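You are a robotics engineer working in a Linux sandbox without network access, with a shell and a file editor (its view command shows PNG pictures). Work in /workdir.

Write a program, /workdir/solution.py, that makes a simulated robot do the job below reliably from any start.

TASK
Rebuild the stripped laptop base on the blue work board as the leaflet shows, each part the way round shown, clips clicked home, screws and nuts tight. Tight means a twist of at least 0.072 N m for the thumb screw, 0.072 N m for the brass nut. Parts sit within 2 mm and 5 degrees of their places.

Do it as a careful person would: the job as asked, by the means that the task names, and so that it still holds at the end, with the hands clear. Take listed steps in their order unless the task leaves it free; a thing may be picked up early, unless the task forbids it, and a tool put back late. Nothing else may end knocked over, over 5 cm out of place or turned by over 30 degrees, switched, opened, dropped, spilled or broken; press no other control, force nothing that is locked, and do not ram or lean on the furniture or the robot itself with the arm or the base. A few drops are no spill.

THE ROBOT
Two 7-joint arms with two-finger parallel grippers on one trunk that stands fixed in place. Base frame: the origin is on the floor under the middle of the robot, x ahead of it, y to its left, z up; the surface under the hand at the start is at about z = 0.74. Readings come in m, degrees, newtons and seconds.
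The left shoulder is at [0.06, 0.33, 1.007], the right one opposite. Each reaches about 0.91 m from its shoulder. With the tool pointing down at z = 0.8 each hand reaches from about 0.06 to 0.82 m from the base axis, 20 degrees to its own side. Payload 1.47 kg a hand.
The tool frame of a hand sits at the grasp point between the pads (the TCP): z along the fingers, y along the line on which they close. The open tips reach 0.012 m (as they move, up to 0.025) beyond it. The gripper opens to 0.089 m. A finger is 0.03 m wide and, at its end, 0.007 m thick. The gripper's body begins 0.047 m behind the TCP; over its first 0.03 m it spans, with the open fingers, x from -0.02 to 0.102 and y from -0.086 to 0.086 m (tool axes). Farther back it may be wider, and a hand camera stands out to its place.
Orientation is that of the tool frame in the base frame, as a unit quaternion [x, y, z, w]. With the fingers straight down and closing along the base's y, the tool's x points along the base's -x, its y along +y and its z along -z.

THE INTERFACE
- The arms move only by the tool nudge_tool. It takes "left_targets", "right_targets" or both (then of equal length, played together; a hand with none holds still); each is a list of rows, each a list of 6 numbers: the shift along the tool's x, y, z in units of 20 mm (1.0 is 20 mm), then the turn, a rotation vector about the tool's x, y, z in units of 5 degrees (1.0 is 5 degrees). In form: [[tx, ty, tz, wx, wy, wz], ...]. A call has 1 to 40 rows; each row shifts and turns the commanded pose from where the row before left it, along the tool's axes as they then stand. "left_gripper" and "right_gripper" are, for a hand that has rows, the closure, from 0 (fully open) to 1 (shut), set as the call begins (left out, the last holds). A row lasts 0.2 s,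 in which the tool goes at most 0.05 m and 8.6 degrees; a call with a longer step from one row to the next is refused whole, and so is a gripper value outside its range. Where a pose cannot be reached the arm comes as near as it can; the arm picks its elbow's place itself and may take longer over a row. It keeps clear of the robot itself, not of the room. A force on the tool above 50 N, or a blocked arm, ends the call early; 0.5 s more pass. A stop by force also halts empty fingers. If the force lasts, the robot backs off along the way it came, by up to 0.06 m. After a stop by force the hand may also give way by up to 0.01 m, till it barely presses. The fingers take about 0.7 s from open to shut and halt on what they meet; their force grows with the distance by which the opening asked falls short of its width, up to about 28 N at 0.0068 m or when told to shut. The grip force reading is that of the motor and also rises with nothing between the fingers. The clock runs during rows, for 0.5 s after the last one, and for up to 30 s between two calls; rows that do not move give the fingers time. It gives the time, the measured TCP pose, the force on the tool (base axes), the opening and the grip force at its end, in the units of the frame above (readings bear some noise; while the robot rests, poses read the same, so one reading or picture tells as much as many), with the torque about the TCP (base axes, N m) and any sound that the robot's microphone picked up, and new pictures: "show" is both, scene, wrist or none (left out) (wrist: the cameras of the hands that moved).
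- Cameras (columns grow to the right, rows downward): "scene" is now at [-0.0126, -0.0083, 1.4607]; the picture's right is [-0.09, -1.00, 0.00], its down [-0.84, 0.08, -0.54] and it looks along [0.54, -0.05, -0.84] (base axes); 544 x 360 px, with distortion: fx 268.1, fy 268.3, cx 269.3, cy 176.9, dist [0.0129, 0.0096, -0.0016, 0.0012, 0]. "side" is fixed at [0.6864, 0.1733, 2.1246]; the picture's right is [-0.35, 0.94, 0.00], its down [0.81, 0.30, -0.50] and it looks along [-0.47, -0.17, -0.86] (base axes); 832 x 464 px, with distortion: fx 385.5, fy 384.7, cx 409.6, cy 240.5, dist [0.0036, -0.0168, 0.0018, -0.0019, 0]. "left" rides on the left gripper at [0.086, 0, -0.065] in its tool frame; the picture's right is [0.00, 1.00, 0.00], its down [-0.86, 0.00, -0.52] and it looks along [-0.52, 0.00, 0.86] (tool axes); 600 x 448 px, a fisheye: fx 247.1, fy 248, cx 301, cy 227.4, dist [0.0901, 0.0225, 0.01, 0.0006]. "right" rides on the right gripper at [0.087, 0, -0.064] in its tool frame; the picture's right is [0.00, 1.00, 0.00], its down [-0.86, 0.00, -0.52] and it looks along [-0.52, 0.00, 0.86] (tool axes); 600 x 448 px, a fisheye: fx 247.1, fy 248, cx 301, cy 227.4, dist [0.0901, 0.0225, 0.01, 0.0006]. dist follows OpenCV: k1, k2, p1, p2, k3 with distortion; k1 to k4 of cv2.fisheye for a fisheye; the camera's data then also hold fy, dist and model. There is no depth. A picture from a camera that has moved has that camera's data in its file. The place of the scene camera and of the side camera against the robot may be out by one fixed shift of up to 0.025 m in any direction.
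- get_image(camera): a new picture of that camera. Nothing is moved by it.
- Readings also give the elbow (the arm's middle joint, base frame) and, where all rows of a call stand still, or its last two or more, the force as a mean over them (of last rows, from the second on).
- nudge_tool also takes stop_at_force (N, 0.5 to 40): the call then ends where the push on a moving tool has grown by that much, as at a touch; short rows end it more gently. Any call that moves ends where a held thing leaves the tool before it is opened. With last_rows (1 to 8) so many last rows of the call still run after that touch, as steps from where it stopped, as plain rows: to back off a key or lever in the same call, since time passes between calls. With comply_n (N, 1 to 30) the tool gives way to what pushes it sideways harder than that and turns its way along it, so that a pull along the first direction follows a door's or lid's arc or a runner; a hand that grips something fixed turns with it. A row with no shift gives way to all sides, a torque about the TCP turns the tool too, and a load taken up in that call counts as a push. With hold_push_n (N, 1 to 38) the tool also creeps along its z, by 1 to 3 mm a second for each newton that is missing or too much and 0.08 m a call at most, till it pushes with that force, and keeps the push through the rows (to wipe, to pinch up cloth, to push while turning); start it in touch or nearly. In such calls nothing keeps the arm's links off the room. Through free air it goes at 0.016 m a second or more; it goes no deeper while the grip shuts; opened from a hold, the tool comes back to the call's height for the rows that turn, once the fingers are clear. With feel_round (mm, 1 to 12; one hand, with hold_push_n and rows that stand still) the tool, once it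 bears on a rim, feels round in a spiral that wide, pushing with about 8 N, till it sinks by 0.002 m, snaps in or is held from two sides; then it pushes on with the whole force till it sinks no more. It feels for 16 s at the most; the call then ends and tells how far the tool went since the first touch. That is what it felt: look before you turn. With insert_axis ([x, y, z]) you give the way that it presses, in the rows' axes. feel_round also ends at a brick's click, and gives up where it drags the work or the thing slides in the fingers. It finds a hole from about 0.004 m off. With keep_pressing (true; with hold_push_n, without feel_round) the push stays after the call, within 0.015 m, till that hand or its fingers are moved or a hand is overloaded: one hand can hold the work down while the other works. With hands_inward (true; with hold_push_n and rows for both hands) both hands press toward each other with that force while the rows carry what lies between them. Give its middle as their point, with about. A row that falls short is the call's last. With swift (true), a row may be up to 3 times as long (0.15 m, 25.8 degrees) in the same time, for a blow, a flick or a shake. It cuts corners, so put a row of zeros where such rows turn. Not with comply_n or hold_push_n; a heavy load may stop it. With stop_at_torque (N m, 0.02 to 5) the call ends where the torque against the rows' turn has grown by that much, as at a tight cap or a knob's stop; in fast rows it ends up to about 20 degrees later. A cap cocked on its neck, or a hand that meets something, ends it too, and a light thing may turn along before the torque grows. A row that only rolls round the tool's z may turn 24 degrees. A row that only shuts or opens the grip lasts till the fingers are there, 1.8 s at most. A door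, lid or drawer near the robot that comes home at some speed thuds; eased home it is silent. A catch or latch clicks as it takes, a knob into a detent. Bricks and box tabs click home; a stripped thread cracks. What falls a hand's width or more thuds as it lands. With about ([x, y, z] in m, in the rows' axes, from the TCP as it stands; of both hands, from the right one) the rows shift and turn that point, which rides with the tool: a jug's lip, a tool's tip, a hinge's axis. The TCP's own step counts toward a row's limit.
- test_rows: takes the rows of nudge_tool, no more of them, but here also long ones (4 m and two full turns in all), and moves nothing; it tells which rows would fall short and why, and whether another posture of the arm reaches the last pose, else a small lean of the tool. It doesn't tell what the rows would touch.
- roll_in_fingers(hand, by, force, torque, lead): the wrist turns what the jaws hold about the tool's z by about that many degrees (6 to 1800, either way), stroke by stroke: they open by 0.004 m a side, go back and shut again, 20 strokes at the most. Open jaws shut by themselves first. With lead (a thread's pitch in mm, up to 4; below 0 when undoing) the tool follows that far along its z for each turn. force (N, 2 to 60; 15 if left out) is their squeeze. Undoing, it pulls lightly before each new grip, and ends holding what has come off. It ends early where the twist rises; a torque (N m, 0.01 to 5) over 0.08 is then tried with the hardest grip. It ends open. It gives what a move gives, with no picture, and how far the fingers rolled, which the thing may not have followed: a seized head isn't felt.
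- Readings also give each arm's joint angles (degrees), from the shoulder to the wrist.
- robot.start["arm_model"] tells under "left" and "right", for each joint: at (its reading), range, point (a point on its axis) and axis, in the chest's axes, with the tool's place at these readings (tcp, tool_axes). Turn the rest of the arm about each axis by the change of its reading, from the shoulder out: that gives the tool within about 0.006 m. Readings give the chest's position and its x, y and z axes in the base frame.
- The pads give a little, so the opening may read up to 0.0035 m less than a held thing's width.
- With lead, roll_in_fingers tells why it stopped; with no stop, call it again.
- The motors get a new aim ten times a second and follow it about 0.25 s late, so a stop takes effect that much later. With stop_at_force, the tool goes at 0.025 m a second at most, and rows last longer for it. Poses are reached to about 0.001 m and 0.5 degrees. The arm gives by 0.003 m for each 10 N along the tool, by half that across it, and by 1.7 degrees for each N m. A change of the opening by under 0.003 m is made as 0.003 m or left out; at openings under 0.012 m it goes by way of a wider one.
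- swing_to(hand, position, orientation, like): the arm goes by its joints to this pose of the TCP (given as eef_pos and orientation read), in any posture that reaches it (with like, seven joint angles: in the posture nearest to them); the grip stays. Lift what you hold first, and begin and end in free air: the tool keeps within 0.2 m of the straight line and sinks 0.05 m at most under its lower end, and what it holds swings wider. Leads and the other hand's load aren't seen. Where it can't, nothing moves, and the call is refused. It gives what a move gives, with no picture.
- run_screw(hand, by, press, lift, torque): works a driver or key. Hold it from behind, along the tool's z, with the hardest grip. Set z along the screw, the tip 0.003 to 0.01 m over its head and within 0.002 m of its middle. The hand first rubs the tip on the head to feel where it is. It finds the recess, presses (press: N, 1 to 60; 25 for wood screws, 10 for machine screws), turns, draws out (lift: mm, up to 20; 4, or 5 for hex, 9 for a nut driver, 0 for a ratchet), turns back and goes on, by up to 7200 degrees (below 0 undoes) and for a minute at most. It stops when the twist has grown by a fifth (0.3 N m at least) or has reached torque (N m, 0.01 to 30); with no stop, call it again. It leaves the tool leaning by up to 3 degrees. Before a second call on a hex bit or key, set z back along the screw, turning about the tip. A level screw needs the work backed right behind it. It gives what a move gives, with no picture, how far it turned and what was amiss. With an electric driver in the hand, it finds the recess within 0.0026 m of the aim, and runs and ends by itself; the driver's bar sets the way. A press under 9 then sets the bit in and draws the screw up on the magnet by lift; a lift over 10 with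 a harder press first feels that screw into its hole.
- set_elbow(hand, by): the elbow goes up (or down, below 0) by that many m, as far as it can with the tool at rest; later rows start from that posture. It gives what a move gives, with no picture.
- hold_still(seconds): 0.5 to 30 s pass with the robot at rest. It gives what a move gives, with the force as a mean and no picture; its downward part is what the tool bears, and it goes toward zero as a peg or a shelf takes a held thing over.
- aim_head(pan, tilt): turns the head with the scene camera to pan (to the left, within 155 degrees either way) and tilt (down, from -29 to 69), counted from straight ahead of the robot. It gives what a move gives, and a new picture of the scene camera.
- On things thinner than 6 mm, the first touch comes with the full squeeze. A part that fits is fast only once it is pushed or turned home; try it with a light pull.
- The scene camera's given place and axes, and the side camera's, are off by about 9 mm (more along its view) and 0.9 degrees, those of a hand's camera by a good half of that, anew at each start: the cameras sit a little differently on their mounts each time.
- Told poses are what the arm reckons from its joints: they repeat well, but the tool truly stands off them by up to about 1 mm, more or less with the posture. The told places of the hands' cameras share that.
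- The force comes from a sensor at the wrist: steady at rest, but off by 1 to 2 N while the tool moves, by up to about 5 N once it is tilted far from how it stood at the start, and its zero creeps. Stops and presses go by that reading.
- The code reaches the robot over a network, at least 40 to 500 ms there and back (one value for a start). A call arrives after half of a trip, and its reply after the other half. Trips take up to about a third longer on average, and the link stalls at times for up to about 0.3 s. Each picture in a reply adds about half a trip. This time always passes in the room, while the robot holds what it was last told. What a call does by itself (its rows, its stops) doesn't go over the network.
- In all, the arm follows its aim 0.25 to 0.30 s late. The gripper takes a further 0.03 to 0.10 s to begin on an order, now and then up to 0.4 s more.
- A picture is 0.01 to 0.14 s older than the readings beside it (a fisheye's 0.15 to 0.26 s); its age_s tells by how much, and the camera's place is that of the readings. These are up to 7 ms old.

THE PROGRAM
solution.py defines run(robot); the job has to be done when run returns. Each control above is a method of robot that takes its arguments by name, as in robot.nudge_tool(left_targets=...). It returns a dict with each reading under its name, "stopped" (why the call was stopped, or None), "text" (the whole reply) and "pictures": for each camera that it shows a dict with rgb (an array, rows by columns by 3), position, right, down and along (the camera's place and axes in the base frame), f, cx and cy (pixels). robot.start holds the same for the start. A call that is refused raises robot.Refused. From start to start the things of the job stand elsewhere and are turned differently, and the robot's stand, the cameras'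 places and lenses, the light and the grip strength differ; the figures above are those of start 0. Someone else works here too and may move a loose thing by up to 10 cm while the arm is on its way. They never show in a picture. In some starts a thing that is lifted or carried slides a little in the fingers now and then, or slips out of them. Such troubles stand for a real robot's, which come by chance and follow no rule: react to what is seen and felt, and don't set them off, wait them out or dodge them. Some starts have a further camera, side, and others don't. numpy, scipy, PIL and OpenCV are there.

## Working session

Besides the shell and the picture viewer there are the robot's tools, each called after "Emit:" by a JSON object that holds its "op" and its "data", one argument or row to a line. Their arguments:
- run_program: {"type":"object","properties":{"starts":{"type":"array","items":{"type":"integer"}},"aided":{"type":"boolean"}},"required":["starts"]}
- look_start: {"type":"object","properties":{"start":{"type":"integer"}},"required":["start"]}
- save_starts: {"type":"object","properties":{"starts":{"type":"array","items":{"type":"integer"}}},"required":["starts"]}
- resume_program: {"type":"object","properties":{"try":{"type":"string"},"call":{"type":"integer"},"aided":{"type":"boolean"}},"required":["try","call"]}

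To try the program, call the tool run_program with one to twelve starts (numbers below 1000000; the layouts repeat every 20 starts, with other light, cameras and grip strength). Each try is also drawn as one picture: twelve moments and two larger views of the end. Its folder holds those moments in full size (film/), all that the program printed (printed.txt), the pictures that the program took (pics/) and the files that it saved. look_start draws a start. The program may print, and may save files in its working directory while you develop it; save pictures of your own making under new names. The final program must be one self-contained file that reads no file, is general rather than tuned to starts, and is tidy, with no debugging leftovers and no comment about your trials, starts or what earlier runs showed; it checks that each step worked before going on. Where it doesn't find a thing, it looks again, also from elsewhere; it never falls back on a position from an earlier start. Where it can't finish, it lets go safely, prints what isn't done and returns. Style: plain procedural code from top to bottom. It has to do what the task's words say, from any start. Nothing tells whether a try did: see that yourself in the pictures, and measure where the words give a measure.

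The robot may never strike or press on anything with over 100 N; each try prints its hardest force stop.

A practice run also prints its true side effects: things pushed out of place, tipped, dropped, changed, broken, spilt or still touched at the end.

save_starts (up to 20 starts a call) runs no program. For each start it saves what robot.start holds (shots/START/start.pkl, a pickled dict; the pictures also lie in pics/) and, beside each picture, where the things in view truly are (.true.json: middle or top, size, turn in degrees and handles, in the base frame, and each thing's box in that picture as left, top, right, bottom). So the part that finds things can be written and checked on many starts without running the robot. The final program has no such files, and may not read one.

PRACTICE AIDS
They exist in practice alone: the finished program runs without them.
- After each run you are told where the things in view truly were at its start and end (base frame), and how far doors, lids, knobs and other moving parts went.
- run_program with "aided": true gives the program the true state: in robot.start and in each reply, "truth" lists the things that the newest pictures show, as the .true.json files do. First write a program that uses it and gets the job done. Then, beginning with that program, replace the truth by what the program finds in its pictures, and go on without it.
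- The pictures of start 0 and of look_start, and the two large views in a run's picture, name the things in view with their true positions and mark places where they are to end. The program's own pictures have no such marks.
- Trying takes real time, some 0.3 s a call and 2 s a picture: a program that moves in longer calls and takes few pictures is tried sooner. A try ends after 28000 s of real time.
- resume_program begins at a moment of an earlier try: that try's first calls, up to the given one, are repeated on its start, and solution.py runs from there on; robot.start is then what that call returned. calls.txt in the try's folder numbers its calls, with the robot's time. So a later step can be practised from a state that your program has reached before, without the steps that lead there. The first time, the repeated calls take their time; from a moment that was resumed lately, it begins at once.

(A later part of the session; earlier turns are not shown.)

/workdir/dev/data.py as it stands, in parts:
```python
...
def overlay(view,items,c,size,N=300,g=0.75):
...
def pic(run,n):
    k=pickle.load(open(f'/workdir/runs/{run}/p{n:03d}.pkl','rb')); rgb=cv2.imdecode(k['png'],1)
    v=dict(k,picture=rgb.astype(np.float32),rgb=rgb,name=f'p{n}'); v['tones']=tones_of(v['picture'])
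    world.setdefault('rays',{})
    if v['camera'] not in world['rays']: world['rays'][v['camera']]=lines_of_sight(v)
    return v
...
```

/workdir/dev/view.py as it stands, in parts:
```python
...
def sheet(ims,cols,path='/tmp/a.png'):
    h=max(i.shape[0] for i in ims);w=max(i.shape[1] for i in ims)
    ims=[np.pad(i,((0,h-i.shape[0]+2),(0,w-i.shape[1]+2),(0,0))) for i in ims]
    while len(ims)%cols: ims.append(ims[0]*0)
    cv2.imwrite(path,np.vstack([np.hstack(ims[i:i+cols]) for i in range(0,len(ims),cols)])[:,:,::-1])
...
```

```bash
cd /workdir/runs; cut -c1-180 011_start16/log.txt | grep -v -e "STATE" -e " plan " -e examined
```

```text
   2 p000    3.9 STEP 7 mainboard
   8 p002   14.6 down -0.59 [-0.58  0.57  0.59] 68.00 [0.  0.1 0.4]
   9 p002   16.3 shut [[ 0.48 -0.57 -0.09] r[-0.1  0.1  0. ]] 58.70 [0.2 0.3 0.3] 27.2
  10 p003   16.3 in hand [ 0.1  -0.01  0.08] [-0.24  0.05  0.13] 0.54
  15 p005   23.8 in hand [-0.02 -0.08  0.04] [-0.27  0.05  0.24] 0.54
  15 p005   23.8 slip [-0.12 -0.07 -0.04] [-0.02 -0.    0.11] 58.70
  15 p005   23.8 host base [-0.03  0.07 -0.04] [-0.03  0.03 -0.01] 0.72
  16 p005   25.4 hover [[0.22 0.36 9.3 ] r[ 0.1  0.2 -0.2]]
  17 p005   28.0 touch [[ 0.18  0.61 -0.06] r[-0.1  0.1 -0. ]] [ 0.3 -0.1  0.1] [-0.03  0.01  0.02]
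  19 p006   29.6 opened [[ 0.18  0.61 -0.06] r[-0.1  0.1 -0. ]] [ 0.3 -0.2  0.3]
  23 p008   33.9 host base [0.16 0.1  0.09] [-0.    0.01  0.06] 0.69
  23 p008   33.9 CHECK mainboard [[ 0.2  -0.07  0.03] r[-0.   0.  -0.1]] 0.57 TRUE [-18. -58.  15.] yaw -90.0 tilt 0
  23 p008   33.9 STEP 14 memory
  29 p010   44.4 down 0.21 [-0.3   0.16 -0.21] 38.80 [-0.1  0.2  0.2]
  30 p010   46.1 shut [[ 0.4  -0.15  0.1 ] r[-0.   0.2  0.1]] 30.00 [0.  0.1 0.3] 27.9
  31 p011   46.1 in hand [-0.45 -0.03 -0.13] [-0.39  0.07  0.11] 0.48
  36 p013   53.0 in hand [-0.5  -0.05 -0.35] [-0.23  0.25  0.15] 0.49
  36 p013   53.0 slip [-0.05 -0.02 -0.21] [0.16 0.18 0.03] 30.00
  36 p013   53.0 host mainboard [ 0.07 -0.05 -0.1 ] [-0.01  0.01 -0.05] 0.59
  37 p013   54.5 hover [[-0.08  0.58  4.67] r[-0.1 -0.2  0.1]]
  38 p013   56.3 touch [[-0.01  0.16  0.07] r[0.1 0.3 0.1]] [0.3 0.1 0.3] [-0.03  0.05  0.01]
  39 p013   59.3 pushed [[ 0.62  0.79 -0.23] r[0.2 0.2 0.2]] [-11.7  -4.8  26.4] 30.00
  41 p014   62.0 opened [[ 0.58  0.66 -0.03] r[0.1 0.3 0.2]] [0.2 0.2 0. ]
  45 p016   66.4 host mainboard [-0.12  0.14  0.03] [ 0.   -0.01  0.25] 0.56
  45 p016   66.4 CHECK memory [[0.38 0.12 0.24] r[ 0.5 -0.6 -0.1]] 0.72 TRUE [  6. -20.  14.] yaw -90.0 tilt 0
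  47 p016   73.7 press 4 [-0.06  0.38  0.24] [ 0.  -0.2  0.8]
  49 p016   78.0    !! nudge_tool heard: snap
  49 p016   78.0 press 30 [ 1.24  0.68 -0.76] [0.  0.1 0.1]
  54 p018   83.3 host mainboard [0.71 0.42 0.15] [ 0.09  0.01 -0.07] 0.56
  54 p018   83.3 CHECK memory [[ 0.34 -0.02 -1.35] r[ 0.1 -1.1 -0. ]] 0.78 TRUE [  7. -20.  13.] yaw -90.0 tilt 0
  54 p018   83.3 STEP 15 memory
  60 p020   93.7 down 0.05 [-0.03  0.02 -0.05] 38.80 [0.  0.  0.1]
  61 p020   95.4 shut [[ 0.13 -0.02  0.05] r[-0.   0.2 -0.4]] 30.00 [0.1 0.1 0.3] 27.6
  62 p021   95.4 in hand [-0.97 -0.05  0.13] [0.03 1.1  0.02] 0.50
  67 p023  102.6 in hand [-0.14 -0.06 -0.1 ] [-0.03  0.23  0.16] 0.55
  67 p023  102.6 slip [ 0.82 -0.01 -0.23] [-0.06 -0.87  0.14] 30.00
  67 p023  102.6 host mainboard [ 0.1  -0.27 -0.07] [-0.03 -0.03 -0.05] 0.62
  68 p023  104.1 hover [[-0.41  0.03  5.02] r[ 0.  -0.2 -0.1]]
  69 p023  105.9 touch [[-0.52  0.32  1.12] r[ 0.  -0.2 -0.1]] [0.  0.2 0.7] [-0.04 -0.01  0.02]
  70 p023  109.1 pushed [[0.2  0.82 0.81] r[ 0.  -0.   0.1]] [-0.4  0.1  2.9] 30.00
  72 p024  110.7 opened [[-0.   -0.18 -0.38] r[ 0.  -0.  -0.1]] [0.  0.4 0.2]
  76 p026  114.7 host mainboard [-0.41 -0.43  0.09] [0.04 0.04 0.04] 0.60
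  76 p026  114.7 CHECK memory [[0.22 0.01 0.16] r[ 0.  -1.  -0.1]] 0.75 TRUE [-45. -20.  14.] yaw -90.0 tilt 0
  78 p026  121.7 press 4 [0.03 0.22 0.33] [0.1 0.3 0.7]
  80 p026  126.1 press 30 [0.33 0.72 0.13] [-2.   0.1  4. ]
  82 p026  131.4    !! nudge_tool heard: snap
  82 p026  131.4 press 40 [ 2.03  2.42 -0.87] [-3.  -1.2  4.9]
  87 p028  137.3 host mainboard [0.46 0.66 0.03] [ 0.03  0.1  -0.02] 0.59
  87 p028  137.3 CHECK memory [[ 0.05 -0.02 -0.94] r[ 0.4 -1.2  0. ]] 0.77 TRUE [-45. -20.  13.] yaw -90.0 tilt 0
  87 p028  137.3 STEP 16 cell
  93 p030  146.5 down 0.20 [-0.22 -0.38 -0.2 ] 28.90 [ 0.1 -0.1  0.4]
  94 p030  148.1 shut [[0.26 0.06 2.5 ] r[0.1 0.1 0. ]] 12.00 [ 0.9 -0.1  3.9] 0.1
 102 p032  159.1 down 0.42 [-0.19 -0.02 -0.42] 29.60 [-0.2 -0.1  0.3]
 103 p032  160.5 shut [[-0.06 -0.56  2.12] r[ 0.   0.1 -0.1]] 11.60 [-0.3  0.9  4.2] 0.0
 111 p034  173.4 down 0.38 [-0.09  0.27 -0.38] 28.90 [ 0.4 -0.1  0.1]
 112 p034  174.8 shut [[-0.18 -0.41  1.98] r[ 0.1 -0.1  0.1]] 12.00 [ 0.6 -0.4  4.3] 0.1
 120 p036  191.2 down -0.38 [-0.05 -0.2   0.38] 28.90 [ 0.1 -0.1  0.5]
 121 p036  193.1 shut [[ 0.01  0.07 -0.48] r[ 0.1  0.1 -0.1]] 19.90 [ 0.2 -0.1  0.4] 27.8
 122 p037  193.1 in hand [-0.63 -0.02 -0.03] [ 0.06  2.92 -0.  ] 0.79
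 127 p039  200.8 in hand [-2.42 -0.14 -0.58] [ 0.02 -0.7  -0.  ] 0.30
 127 p039  200.8 slip [-1.79 -0.11 -0.55] [-0.04 -3.62 -0.  ] 19.90
 127 p039  200.8 host mainboard [ 0.29 -0.33  0.2 ] [-0.14  0.    0.06] 0.55
 128 p039  202.4 hover [[ 0.44 -0.34  8.4 ] r[-0.4  0.4 -0.3]]
 129 p039  203.7 touch [[-0.07 -0.31  8.9 ] r[-0.4  0.4 -0.3]] [-0.3 -0.2  1.6] [ 0.    0.03 -0.01]
 131 p040  205.2 opened [[-0.61  0.23  9.4 ] r[ 0.   0.2 -0.5]] [-0.5 -0.5  2.8]
 135 p042  209.2 host mainboard [-0.98 -0.01 -0.15] [ 0.   -0.01 -0.2 ] 0.53
 135 p042  209.2 CHECK cell [[-0.12 -0.11  1.51] r[-3.9  2.1  0.2]] 0.79 
 137 p042  217.7 press 4 [-0.42 -0.47  0.98] [ 0.3 -0.1  0.6]
 139 p042  222.2    !! nudge_tool heard: snap
 139 p042  222.2 press 30 [ 0.48 -0.37 -0.32] [-0.9 -0.1  3.4]
 144 p044  227.6 host mainboard [0.21 0.25 0.24] [-0.04 -0.04  0.11] 0.60
 144 p044  227.6 CHECK cell [[0.36 0.16 0.91] r[ 0.7 -4.6 -0.1]] 0.64 
 144 p044  227.6 STEP 17 radio card
 150 p046  236.4 down 0.13 [-0.09  0.05 -0.13] 38.80 [0.2 0.3 0.2]
 151 p046  238.1 shut [[ 0.09 -0.06  0.43] r[ 0.2 -0.  -0.1]] 30.00 [0.2 0.2 0.3] 27.2
 152 p047  238.1 in hand [-0.6   0.11  0.18] [-0.01  0.06  0.22] 0.44
 157 p049  244.2 in hand [-0.47  0.15 -0.  ] [0.05 0.52 0.08] 0.42
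 157 p049  244.2 slip [ 0.12  0.04 -0.18] [ 0.07  0.45 -0.14] 30.00
 157 p049  244.2 host mainboard [-0.1   0.27  0.12] [-0.05 -0.06 -0.12] 0.54
 158 p049  245.7 hover [[ 0.59 -0.4   5.26] r[-0.2 -0.  -0.3]]
 159 p049  247.5 touch [[ 0.28 -0.2   1.56] r[-0.2 -0.  -0.3]] [-0.1  0.   0.7] [0.   0.   0.01]
 161 p050  249.0 opened [[ 0.23 -0.3   1.56] r[-0.2  0.1 -0.3]] [ 0.  -0.2  0.5]
 165 p052  253.0 host mainboard [ 0.19 -0.25  0.01] [-0.08  0.01 -0.04] 0.58
 165 p052  253.0 CHECK radio card [[ 0.12 -0.13  0.61] r[ 0.1  1.3 -0.3]] 0.77 
 167 p052  260.2 press 4 [ 0.09 -0.01  0.72] [-0.2  0.2  1. ]
 169 p052  264.6 press 30 [1.09 0.49 0.72] [-1.  -0.3  3.1]
 171 p052  269.6    !! nudge_tool heard: snap
 171 p052  269.6 press 40 [ 0.79  0.29 -0.68] [-1.  -0.2  3.2]
 176 p054  274.6 host mainboard [0.3  0.18 0.  ] [0.   0.1  0.18] 0.55
 176 p054  274.6 CHECK radio card [[ 0.09 -0.05  0.25] r[-1.1  0.1  0. ]] 0.78 
```

```bash
cd /workdir/runs; cut -c1-330 011_start13/log.txt | grep -v -e "STATE" -e examined | sed -n '14,200p' | cut -c1-300 | head -120
```

```text
  23 p008   30.2 CHECK mainboard [[ 1.01 -0.42  0.73] r[-0.3  0.2  0.1]] 0.55 TRUE [-18. -58.  15.] yaw -90.0 tilt 0
  23 p008   30.2 STEP 10 processor
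  25 p009   34.0 plan right put [[ 0.    0.   25.03] r[127.3 127.3   0. ]] 44 0.31 0.84
  27 p010   36.2 plan right put [[ 0.    0.   25.03] r[127.3 127.3   0. ]] 44 0.18 0.85
  29 p010   39.6 down 0.20 [-0.19  0.45 -0.2 ] 44.00 [-0.1 -0.6  0. ]
  30 p010   40.6 shut [[-0.19 -0.54  1.78] r[ 0.  -0.1  0.1]] 27.20 [-1.  -0.4  4. ] 0.6
  35 p011   49.5 plan left put [[ 0.    0.   25.03] r[ 127.3 -127.3   -0. ]] 44 31.78 0.87
  37 p012   51.7 plan left put [[ 0.    0.   25.03] r[ 127.3 -127.3   -0. ]] 44 34.12 0.87
  39 p012   54.9 down -0.28 [-0.08  0.09  0.28] 44.00 [0.1 0.  0.1]
  40 p012   56.5 shut [[ 0.08 -0.09  0.02] r[-0.  -0.2 -0.1]] 34.80 [-0.1 -0.1  0.2] 27.3
  41 p013   56.5 in hand [-0.04 -0.48  0.26] [-0.12  0.5  -0.19] 0.77
  43 p013   60.1    !! nudge_tool stopped in row 10 (left hand): the held thing left the tool; the commanded pose is now the measured one
  54 p018   74.3 found processor [[ 443.05 -111.19  763.23] r[-0.3  3.8  6.2]] 4.16
  56 p019   76.6 plan right put [[ 0.    0.   25.03] r[127.3 127.3   0. ]] 44 5.34 0.80
  58 p020   78.9 plan right put [[ 0.    0.   25.03] r[127.3 127.3   0. ]] 44 0.01 0.76
  60 p020   82.2 down -0.06 [0.1  0.01 0.06] 44.00 [-0.2 -0.3 -0.4]
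  61 p020   83.2 shut [[-0.06 -0.41  0.64] r[ 0.  -0.1 -0.2]] 26.90 [ 0.  -0.3  1.2] 0.6
  66 p021   92.7 plan left put [[ 0.    0.   25.03] r[ 127.3 -127.3   -0. ]] 44 32.79 0.81
  68 p022   94.9 plan left put [[ 0.    0.   25.03] r[ 127.3 -127.3   -0. ]] 44 32.78 0.75
  70 p022   99.0 down 0.26 [-0.09  0.59 -0.26] 43.50 [ 0.  -0.1  0. ]
  71 p022  100.6 shut [[-0.02 -0.5   0.56] r[0. 0. 0.]] 34.30 [-0.2  0.4  2.4] 27.2
  72 p023  100.6 in hand [ 0.09 -0.36  0.26] [ 0.48  0.35 -0.36] 0.51
  77 p025  105.4 in hand [ 0.42 -0.33  0.06] [ 0.51  0.8  -0.37] 0.61
  77 p025  105.4 slip [ 0.34  0.03 -0.2 ] [ 0.03  0.45 -0.  ] 34.30
  77 p025  105.4 host mainboard [ 0.66 -0.67 -0.36] [ 0.05  0.01 -0.18] 0.51
  78 p025  106.5 hover [[ 0.55 -0.26  4.99] r[-0.2 -0.2  0.2]]
  79 p025  107.9 touch [[ 0.37 -0.48  3.19] r[-0.1 -0.   0.2]] [-0.1 -0.3  0. ] [0.04 0.01 0.02]
  81 p026  109.0 opened [[ 0.65 -0.59  3.69] r[-0.1 -0.2  0.2]] [ 0.  -0.3  1.2]
  85 p028  112.5 host mainboard [ 0.05  0.07 -0.04] [ 0.07 -0.03  0.01] 0.51
  85 p028  112.5 CHECK processor [[-0.08  0.09 -0.33] r[ 0.3  0.2 -0.3]] 0.82 TRUE [ -8. -92.  13.] yaw -90.0 tilt 0
  87 p028  117.7 press 4 [ 0.42 -0.72 -0.51] [ 0.1 -0.1  0.4]
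  89 p028  121.8 press 30 [ 0.52 -0.72 -0.51] [-0.5  1.1  2.5]
  91 p028  126.4 press 40 [ 0.52 -0.82 -1.11] [-8.7 15.2 33.9]
  96 p030  131.3 host mainboard [ 0.2  -0.36  0.19] [ 0.04 -0.01 -0.09] 0.49
  96 p030  131.3 CHECK processor [[-0.01  0.14 -0.01] r[ 0.6 -0.2 -0.4]] 0.75 TRUE [ -7. -92.  13.] yaw -90.0 tilt 0
  96 p030  131.3 STEP 11 heat sink
  99 p031  136.9 plan right put [[ 66.   -47.    21.86] r[180.  -0.   0.]] 19.30 0.25 0.61
 101 p032  140.3 plan right put [[ 66.   -47.    21.86] r[180.  -0.   0.]] 19.30 0.20 0.69
 103 p032  144.1 down 0.21 [-0.43  0.49 -0.21] 19.20 [-0.1 -0.2 -0.3]
 104 p032  145.1 shut [[ 0.53 -0.49  0.22] r[-0.  -0.1  0.1]] 10.40 [-0.3 -0.2 -0.3] 20.7
 105 p033  145.1 in hand [ 0.09 -0.41  2.44] [-0.06  1.99  0.08] 0.49
 106 p033  146.7    !! nudge_tool stopped in row 3 (right hand): the held thing left the tool; the commanded pose is now the measured one
 117 p038  158.9 found heat sink [[ 318.99 -304.11  765.88] r[ 0.3 -0.4 -1.3]] 5.03
 119 p039  161.9 plan right put [[ 66.   -47.    21.86] r[180.  -0.   0.]] 19.30 0.24 0.57
 121 p040  164.5 plan right put [[ 66.   -47.    21.86] r[180.  -0.   0.]] 19.30 0.19 0.70
 123 p040  168.4 down 0.20 [ 0.43  0.31 -0.2 ] 19.60 [-0.1 -0.5 -0.1]
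 124 p040  169.4 shut [[-0.33 -0.31  0.3 ] r[ 0.   0.  -0.2]] 10.40 [-0.1 -0.6 -0.1] 19.1
 125 p041  169.4 in hand [ 0.05 -0.27  2.74] [ 0.11  2.05 -0.02] 0.49
 130 p043  174.9 in hand [ 0.13 -0.22  3.01] [-0.28  2.24 -0.12] 0.51
 130 p043  174.9 slip [0.08 0.05 0.27] [-0.4   0.19 -0.1 ] 10.40
 130 p043  174.9 host mainboard [-1.23  0.77 -0.7 ] [-0.07 -0.03  0.01] 0.50
 131 p043  176.1 hover [[ 0.02 -0.08 17.18] r[ 0.  -0.1  0.1]]
 132 p043  179.1 touch [[0.78 0.04 3.28] r[ 0.  -0.1  0.1]] [-0.6 -0.8  0.4] [ 0.08 -0.08 -0.01]
 134 p044  180.4 opened [[0.78 0.04 3.28] r[ 0.  -0.1  0.1]] [-0.1 -0.6  0. ]
 138 p046  184.3 host mainboard [0.45 0.31 0.3 ] [-0.02 -0.    0.08] 0.50
 138 p046  184.3 CHECK heat sink [[-0.12  0.46  2.26] r[ 1.5  0.1 -0.1]] 0.49 TRUE [  35. -101.   12.] yaw -90.0 tilt 0
 138 p046  184.3 STEP 12 nut
 140 p047  186.9 plan right put [[ 0.    0.   29.43] r[ 127.3 -127.3   -0. ]] 21.40 0.19 0.89
 142 p048  189.0 plan right put [[ 0.    0.   29.43] r[ 127.3 -127.3   -0. ]] 21.40 0.15 0.87
 144 p048  192.3 down 0.44 [ 0.15  0.08 -0.44] 20.70 [-0.1 -0.5 -0.3]
 145 p048  193.3 shut [[-0.05 -0.12  0.53] r[0.2 0.2 0.1]] 11.20 [-0.2 -0.3 -0.2] 18.5
 146 p049  193.3 in hand [-0.31 -0.09  0.6 ] [-0.05  2.1   0.  ] 0.70
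 151 p051  202.3 in hand [-0.11 -0.13  0.43] [-0.    1.68 -0.01] 0.66
 151 p051  202.3 slip [ 0.2  -0.04 -0.17] [ 0.05 -0.42 -0.01] 11.20
 151 p051  202.3 host mainboard [-0.26  0.06  0.21] [0.12 0.13 0.13] 0.57
 152 p051  203.5 hover [[-0.42 -0.14 10.8 ] r[ 0.2 -0.   0.1]]
 153 p051  205.4 touch [[-0.03  0.19  4.9 ] r[ 0.2 -0.   0.1]] [ 0.  -0.7  0.6] [0.09 0.02 0.01]
 155 p052  212.6    !! nudge_tool the right tool went since the first touch: [-0.002, -0.0012, -0.0004] | stopped in row 3 (right hand): it sank and bears again, or is held from two sides; the commanded pose is now the measured one
 155 p052  212.6 felt [[ 1.11 -0.94  4.52] r[ 0.7  1.3 -0.2]] [ 0.2 -0.3  0.5]
 157 p053  214.8 turned [[ 0.79 -0.45  4.31] r[  -0.5    1.6 -105.3]] [-1.  -0.4  2.1] [ 0.06 -0.04  0.01]
 158 p053  216.9 turned [[ 0.74 -0.28  3.92] r[  1.8  -1.  149.4]] [-1.  -0.7  2.2] [ 0.03 -0.08  0.01]
 159 p053  218.1 eased [[ 0.68 -0.29  3.92] r[  2.   -0.9 149.7]] [-0.1 -0.2 -0.1]
 161 p054  219.2 opened [[ 0.73 -0.37  3.92] r[  2.   -0.9 149.7]] [-0.3 -0.6 -0.3]
 165 p055  225.1 TOP 3.93 TRUE [ -8. -65.  26.] yaw 143.0 tilt 0
 168 p055  228.5 grip depth 4 -0.30
 169 p055  277.2    !! roll_in_fingers fingers rolled: 720.0 | strokes: 5
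 169 p055  277.2 rolled [-0.78 -0.58 -0.77] 18.40 [ 0.  -0.5 -0.4]
 173 p056  283.1 TOP 2.83 TRUE [ -8. -64.  25.] yaw 142.0 tilt 0
 176 p056  286.5 grip depth 4 0.30
 177 p056  334.8    !! roll_in_fingers fingers rolled: 720.0 | strokes: 5
 177 p056  334.8 rolled [-0.58 -0.38 -2.17] 18.40 [0.3 0.  0.1]
 181 p057  341.0 TOP 1.63 TRUE [ -8. -64.  24.] yaw 142.0 tilt 0
 184 p057  344.4 grip depth 4 -0.70
 185 p057  401.8    !! roll_in_fingers fingers rolled: 689.0 | strokes: 6 | stopped: the twist at the wrist rose to the torque asked for
 185 p057  401.8 rolled [-0.88  0.02 -3.47] 18.40 [-0.1 -0.2 -0.1]
 189 p058  408.0 TOP 0.93 TRUE [ -8. -64.  23.] yaw 170.0 tilt 0
 190 p058  409.6 STEP 13 nut
 192 p059  413.1 plan right put [[ 0.    0.   29.43] r[173.9 -46.6   0. ]] 21.40 0.21 0.94
 194 p060  415.8 plan right put [[ 0.    0.   29.43] r[155.9 -90.    0. ]] 21.40 19.87 0.72
 196 p061  419.3 plan right put [[ 0.    0.   29.43] r[155.9 -90.    0. ]] 21.40 17.77 0.70
 198 p061  423.2 down 3.35 [ 0.48 -0.32 -3.35] 21.30 [ 0.2 -0.4  0.3]
 203 p062  433.9 plan right put [[ 0.    0.   29.43] r[127.3 127.3   0. ]] 21.40 0.23 0.98
 205 p063  437.7 plan right put [[ 0.    0.   29.43] r[  90.  -155.9   -0. ]] 21.40 35.25 0.49
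 207 p064  444.1 plan right put [[ 0.    0.   29.43] r[ 90.  155.9   0. ]] 21.40 28.97 0.69
 209 p065  450.1 plan right put [[ 0.    0.   29.43] r[ 90.  155.9   0. ]] 21.40 28.76 0.68
 211 p065  454.4 down 3.37 [-0.58 -0.7  -3.37] 21.60 [-0.4 -0.2  1. ]
 214 p066  458.4 plan right put [[ 0.    0.   29.43] r[127.3 127.3   0. ]] 21.40 1.45 0.97
 216 p067  460.7 plan right put [[ 0.    0.   29.43] r[127.3 127.3   0. ]] 21.40 1.62 0.75
 218 p067  463.8    !! nudge_tool right hand out of reach, approached as far as the arm can: row 4 (row 4: the arm would meet the robot's body; short by 0.004 m and 0.0 degrees)
 218 p067  463.8 down 8.47 [ 0.29  0.   -8.47] 21.30 [-0.1 -0.1 -0.5]
 220 p067  469.2    !! nudge_tool right hand out of reach, approached as far as the arm can: row 16 (row 16: joint 2, 4 at its end (1 is at the shoulder); short by 0.004 m and 4.0 degrees)
 221 p068  469.2 plan right put [[ 0.    0.   29.43] r[  0. 180.   0.]] 21.40 0.20 0.98
 223 p069  471.7 plan right put [[ 0.    0.   29.43] r[  46.6 -173.9   -0. ]] 21.40 11.96 0.68
 225 p070  475.1 plan right put [[ 0.    0.   29.43] r[  46.6 -173.9   -0. ]] 21.40 5.16 0.73
 227 p070  479.1 down 2.99 [-0.33 -0.14 -2.99] 21.60 [ 0.   0.  -0.5]
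 231 p070  485.7    !! nudge_tool right hand out of reach, approached as far as the arm can: row 4 (row 4: joint 2, 4 at its end (1 is at the shoulder); short by 0.009 m and 3.0 degrees)
 232 p071  485.7 plan right put [[ 0.    0.   29.43] r[ 127.3 -127.3   -0. ]] 21.40 3.89 0.91
 234 p072  488.5 plan right put [[ 0.    0.   29.43] r[ 127.3 -127.3   -0. ]] 21.40 25.66 0.65
 236 p072  492.2 down 3.73 [-0.09  0.77 -3.73] 21.60 [-0.1 -0.5  0.4]
```

```bash
cd /workdir/runs; cut -c1-260 011_start19/log.txt | grep -v -e "STATE" | sed -n '16,200p' | head -100
```

```text
  23 p008   32.4 CHECK mainboard [[ 0.36 -0.34  0.19] r[-0.2  0.4 -0. ]] 0.54 TRUE [-18. -58.  15.] yaw -90.0 tilt 0
  23 p008   32.4 STEP 8 screw
  25 p009   35.5 examined screw 1 5.13 [[295.52  34.22 753.3 ] r[-105.2   34.3  107.4]] level 5.13 [[295.59  34.18 753.35] r[-106.5   34.7  106.4]] [4.4, 4.5, 5.1]
  25 p009   35.5 plan right offer [[-21.77   0.23 -10.2 ] r[ 0.5 90.  -0.5]] 20.67 0.06 0.74
  27 p010   38.1 examined screw 2 4.66 [[291.17  37.59 749.71] r[2.2 1.7 0.3]] level 4.59 [[291.91  36.95 750.4 ] r[ 0.   0.  -0.3]] [4.5, 4.5, 4.7]
  27 p010   38.1 plan right put [[ 0.    0.   30.41] r[127.3 127.3   0. ]] 20.60 0.10 0.69
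  29 p011   40.3 examined screw 3 4.62 [[291.08  37.77 749.34] r[   0.3    3.6 -126. ]] level 4.50 [[291.67  37.05 750.  ] r[  -0.     0.  -125.8]] [4.4, 4.4, 4.4]
  29 p011   40.3 plan right put [[ 0.    0.   30.41] r[127.3 127.3   0. ]] 20.60 0.10 0.65
  31 p011   44.6 down -0.31 [0.07 0.38 0.31] 20.40 [0.  0.1 0.2]
  32 p011   46.2 shut [[-0.05  2.1   3.67] r[-0.6 -0.   0.1]] 0.00 [-0.6 -0.1  7.2] 17.7
  37 p012   56.6 examined screw 1 4.95 [[300.97  41.   750.92] r[-108.6   34.   106.5]] level 4.82 [[300.93  40.99 750.84] r[-107.2   34.   107.2]] [4.3, 4.3, 5.0]
  37 p012   56.6 plan left offer [[ -0.    21.77 -10.2 ] r[ 69.3  69.3 -69.3]] 20.67 40.15 0.64
  39 p013   62.7 examined screw 2 4.60 [[300.15  41.11 753.85] r[ 50.7 -99.  -90.8]] level 4.32 [[300.18  41.24 752.98] r[ 48.6 -94.3 -93.9]] [3.9, 4.4, 4.4]
  39 p013   62.7 plan left offer [[  0.22  21.77 -10.2 ] r[ 69.7  69.  -69.7]] 20.67 0.00 0.55
  41 p013   66.4 down 0.34 [-0.48  0.92 -0.34] 20.00 [ 0.   0.2 -0.1]
  42 p013   67.5 shut [[ 0.45 -0.79  0.34] r[-0.1 -0.1 -0.2]] 12.40 [ 0.3  0.3 -0.2] 24.2
  43 p014   67.5 in hand [-0.58  0.14  0.17] [ 0.    0.94 -0.06] 0.52
  47 p015   78.7 offered [ 0.56 -1.54  4.04] 0.87 [[-69.93   1.97 -31.34] r[-0.   0.1 -0. ]]
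  49 p016   80.5 offered [-0.56  2.26  0.53] 0.82 [[  1.5    0.77 -27.53] r[ 0.  -0.1  0. ]]
  51 p016   83.7 down -0.05 [0.22 0.08 0.05] 20.00 [-1.9 -0.4  0.9]
  52 p016   84.7 shut [[-0.12 -0.3   0.16] r[-0.   0.1 -0. ]] 12.40 [-2.1 -0.5  0.7] 24.0
  53 p017   84.7 in hand [-0.63 -0.13 -0.04] [-0.12 -0.45  0.01] 0.53
  62 p020   98.5 in hand [-0.68 -0.14 -0.04] [-0.08 -0.04  0.  ] 0.64
  62 p020   98.5 slip [-0.04 -0.02 -0.  ] [ 0.04  0.41 -0.  ] 12.40
  62 p020   98.5 host mainboard [-0.14 -0.41  0.24] [0.03 0.07 0.19] 0.50
  63 p020   99.9 hover [[ 0.04 -0.05  7.56] r[ 0.1  0.2 -0.2]]
  64 p020  101.7 touch [[-0.29 -0.21  3.27] r[ 0.   0.3 -0.2]] [0.1 0.1 0.7] [ 0.   -0.01  0.01]
  66 p021  119.2    !! nudge_tool the right tool went since the first touch: [0.0001, 0.0, -0.002]
  66 p021  119.2 felt [[-0.16 -0.7   1.07] r[-0.6 -0.   1.1]] [-1.   3.   4.9]
  68 p022  121.5 turned [[0.16 0.2  0.76] r[  -0.3   -0.4 -104.7]] [-1.6  2.2  3.5] [0.11 0.03 0.01]
  69 p022  123.6 turned [[ 0.61 -0.83  0.66] r[  0.2   0.6 150.6]] [-0.6  3.8  2.9] [ 0.13 -0.02 -0.01]
  70 p022  124.9 eased [[ 0.61 -0.83  0.66] r[  0.2   0.6 150.6]] [0.  4.3 1. ]
  72 p023  126.6 opened [[ 0.69 -0.78  0.66] r[  0.2   0.6 150.6]] [-0.3  0.   0.6]
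  76 p024  133.2 TOP 1.40 TRUE [-64.  22.  14.] yaw 134.0 tilt 0
  79 p024  136.9 grip depth 3.90 -0.00
  80 p024  187.6    !! roll_in_fingers fingers rolled: 720.0 | strokes: 5
  80 p024  187.6 rolled [-0.27  0.39 -3.  ] 18.80 [-0.2  0.   0.5]
  84 p025  194.2 TOP 0.40 TRUE [-64.  22.  13.] yaw 135.0 tilt 0
  87 p025  197.7 grip depth 2.90 0.20
  88 p025  251.5    !! roll_in_fingers fingers rolled: 720.0 | strokes: 5
  88 p025  251.5 rolled [ 1.03 -0.11 -3.  ] 18.00 [-0.2  0.1  0.4]
  92 p026  258.5 TOP -0.50 TRUE [-64.  22.  12.] yaw 136.0 tilt 0
  95 p026  261.9 grip depth 2.00 -0.20
  96 p026  310.7    !! roll_in_fingers fingers rolled: 417.0 | strokes: 5 | stopped: the twist at the wrist rose to the torque asked for
  96 p026  310.7 rolled [ 0.03  0.39 -4.3 ] 16.80 [-0.4  0.2  0.7]
 100 p027  317.5 TOP -1.20 TRUE [-64.  22.  11.] yaw 72.0 tilt 0
 101 p027  319.2 STEP 9 screw
 105 p028  326.9 examined screw 1 5.09 [[461.31 258.96 753.85] r[-2.5 89.   2.5]] level 4.99 [[461.28 258.95 753.92] r[-2.9 90.   2.8]] [4.1, 4.2, 5.1]
 105 p028  326.9 plan right offer [[-21.77   0.19 -10.2 ] r[ 0.4 90.  -0.4]] 20.67 2.22 0.62
 107 p029  329.6 examined screw 2 4.57 [[467.24 258.64 748.66] r[ 0.5 -2.5 -0.4]] level 4.57 [[467.   258.62 748.75] r[-0.  -0.  -0.2]] [4.5, 4.5, 4.6]
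 107 p029  329.6 plan right put [[ 0.    0.   30.41] r[127.3 127.3   0. ]] 20.60 9.63 0.67
 109 p030  332.5 examined screw 3 4.67 [[467.44 258.45 748.56] r[-0.9 -2.3 -0.1]] level 4.62 [[467.07 258.6  748.75] r[-0.  -0.   0.2]] [4.3, 4.6, 4.7]
 109 p030  332.5 plan right put [[ 0.    0.   30.41] r[127.3 127.3   0. ]] 20.60 9.69 0.57
 111 p030  336.9 down -0.15 [ 0.1  -0.4   0.15] 20.80 [-0.1 -0.1  0.5]
 112 p030  338.1 shut [[-0.8   0.44 -0.05] r[ 0. -0.  0.]] 11.60 [-0.2  0.   0.4] 19.6
 113 p031  338.1 in hand [-0.98  0.06 -0.01] [-0.   -0.97 -0.01] 0.45
 118 p033  346.1 in hand [-0.91 -0.43 -0.25] [-0.11  0.02 -0.  ] 0.49
 118 p033  346.1 slip [ 0.07 -0.49 -0.23] [-0.11  1.    0.  ] 11.60
 118 p033  346.1 host mainboard [-0.81 -0.42 -0.  ] [ 0.   -0.03 -0.25] 0.55
 119 p033  347.5 hover [[-0.5  -0.13  6.94] r[-0.1 -0.2 -0.1]]
 120 p033  349.2 touch [[ 0.03 -0.05  2.14] r[-0.1 -0.2 -0.1]] [0.2 0.2 0.9] [ 0.02 -0.01  0.  ]
 122 p034  366.7    !! nudge_tool the right tool went since the first touch: [-0.0057, 0.0034, 0.0002]
 122 p034  366.7 felt [[1.08 5.76 1.75] r[-0.8  0.4 -0.2]] [ 1.  -2.7  7.5]
 124 p035  369.1 turned [[1.05 8.35 1.95] r[  -1.    -0.3 -104.9]] [-0.1 -1.2  5.4] [-0.1  -0.03  0.02]
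 125 p035  371.1 turned [[-1.37  9.22  2.03] r[  0.6   0.8 149.7]] [-2.7 -4.6  4.7] [-0.17  0.07  0.01]
 126 p035  372.4 eased [[-1.05  9.31  2.53] r[  0.4   0.9 149.7]] [-0.6 -3.6  1.9]
 128 p036  374.2 opened [[-1.26  9.63  2.13] r[  0.6   0.8 149.7]] [-0.2  0.1  0.4]
 132 p037  381.0 TOP 0.76 TRUE [ 20. -65.  15.] yaw 30.0 tilt 90
 135 p037  384.6 grip depth 3.26 -0.54
 136 p037  387.1    !! roll_in_fingers fingers rolled: 0.0 | strokes: 0 | stopped: the jaws are shut, and hold nothing
 136 p037  387.1 rolled [-0.23 -0.2   0.96] 0.00 [0.  0.3 0.9]
 140 p038  393.8 TOP -0.54 TRUE [ 19. -68.  15.] yaw -150.0 tilt 90
 143 p038  396.8 grip depth 1.96 1.66
 144 p038  399.6    !! roll_in_fingers fingers rolled: 0.0 | strokes: 0 | stopped: the jaws are shut, and hold nothing
 144 p038  399.6 rolled [-0.83 -0.6   0.96] 0.00 [-0.1  0.1  0.7]
 145 p038  400.1    !! nudge_tool stopped in row 1 (right hand): the held thing left the tool; the commanded pose is now the measured one
 148 p039  405.4 TOP -0.74 TRUE [-64.  23.  11.] yaw 76.0 tilt 0
 151 p039  409.1 grip depth 1.76 2.26
 152 p039  411.6    !! roll_in_fingers fingers rolled: 0.0 | strokes: 0 | stopped: the jaws are shut, and hold nothing
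 152 p039  411.6 rolled [0.07 0.1  0.86] 0.00 [-0.3 -0.3  1.3]
 156 p040  418.2 TOP 0.86 TRUE [ 25. -64.  14.] yaw 30.0 tilt 90
```

```bash
cd /workdir/dev; cat > t.py <<'E'
from data import *
ims=[]
for run,ns,c in (('011_start19',(9,10,11),(293,35,754)),('011_start19',(28,29,30),(464,258,754)),('011_start19',(12,13),(300,41,754))):
    for n in ns:
        v=pic(run,n); ims.append(overlay(v,[],c,45,300))
for n in (14,15,16,17):
    v=pic('011_start19',n); t=[t for t in v['things'] if t['name']=='screw']; c=min(t,key=lambda t:math.dist(t['pose'][:3,3],v['tool'][:3,3]))['pose'][:3,3]
    ims.append(overlay(v,[],c,60,300))
V.sheet(ims,4)
E
python t.py
```

```text
(no output)
```

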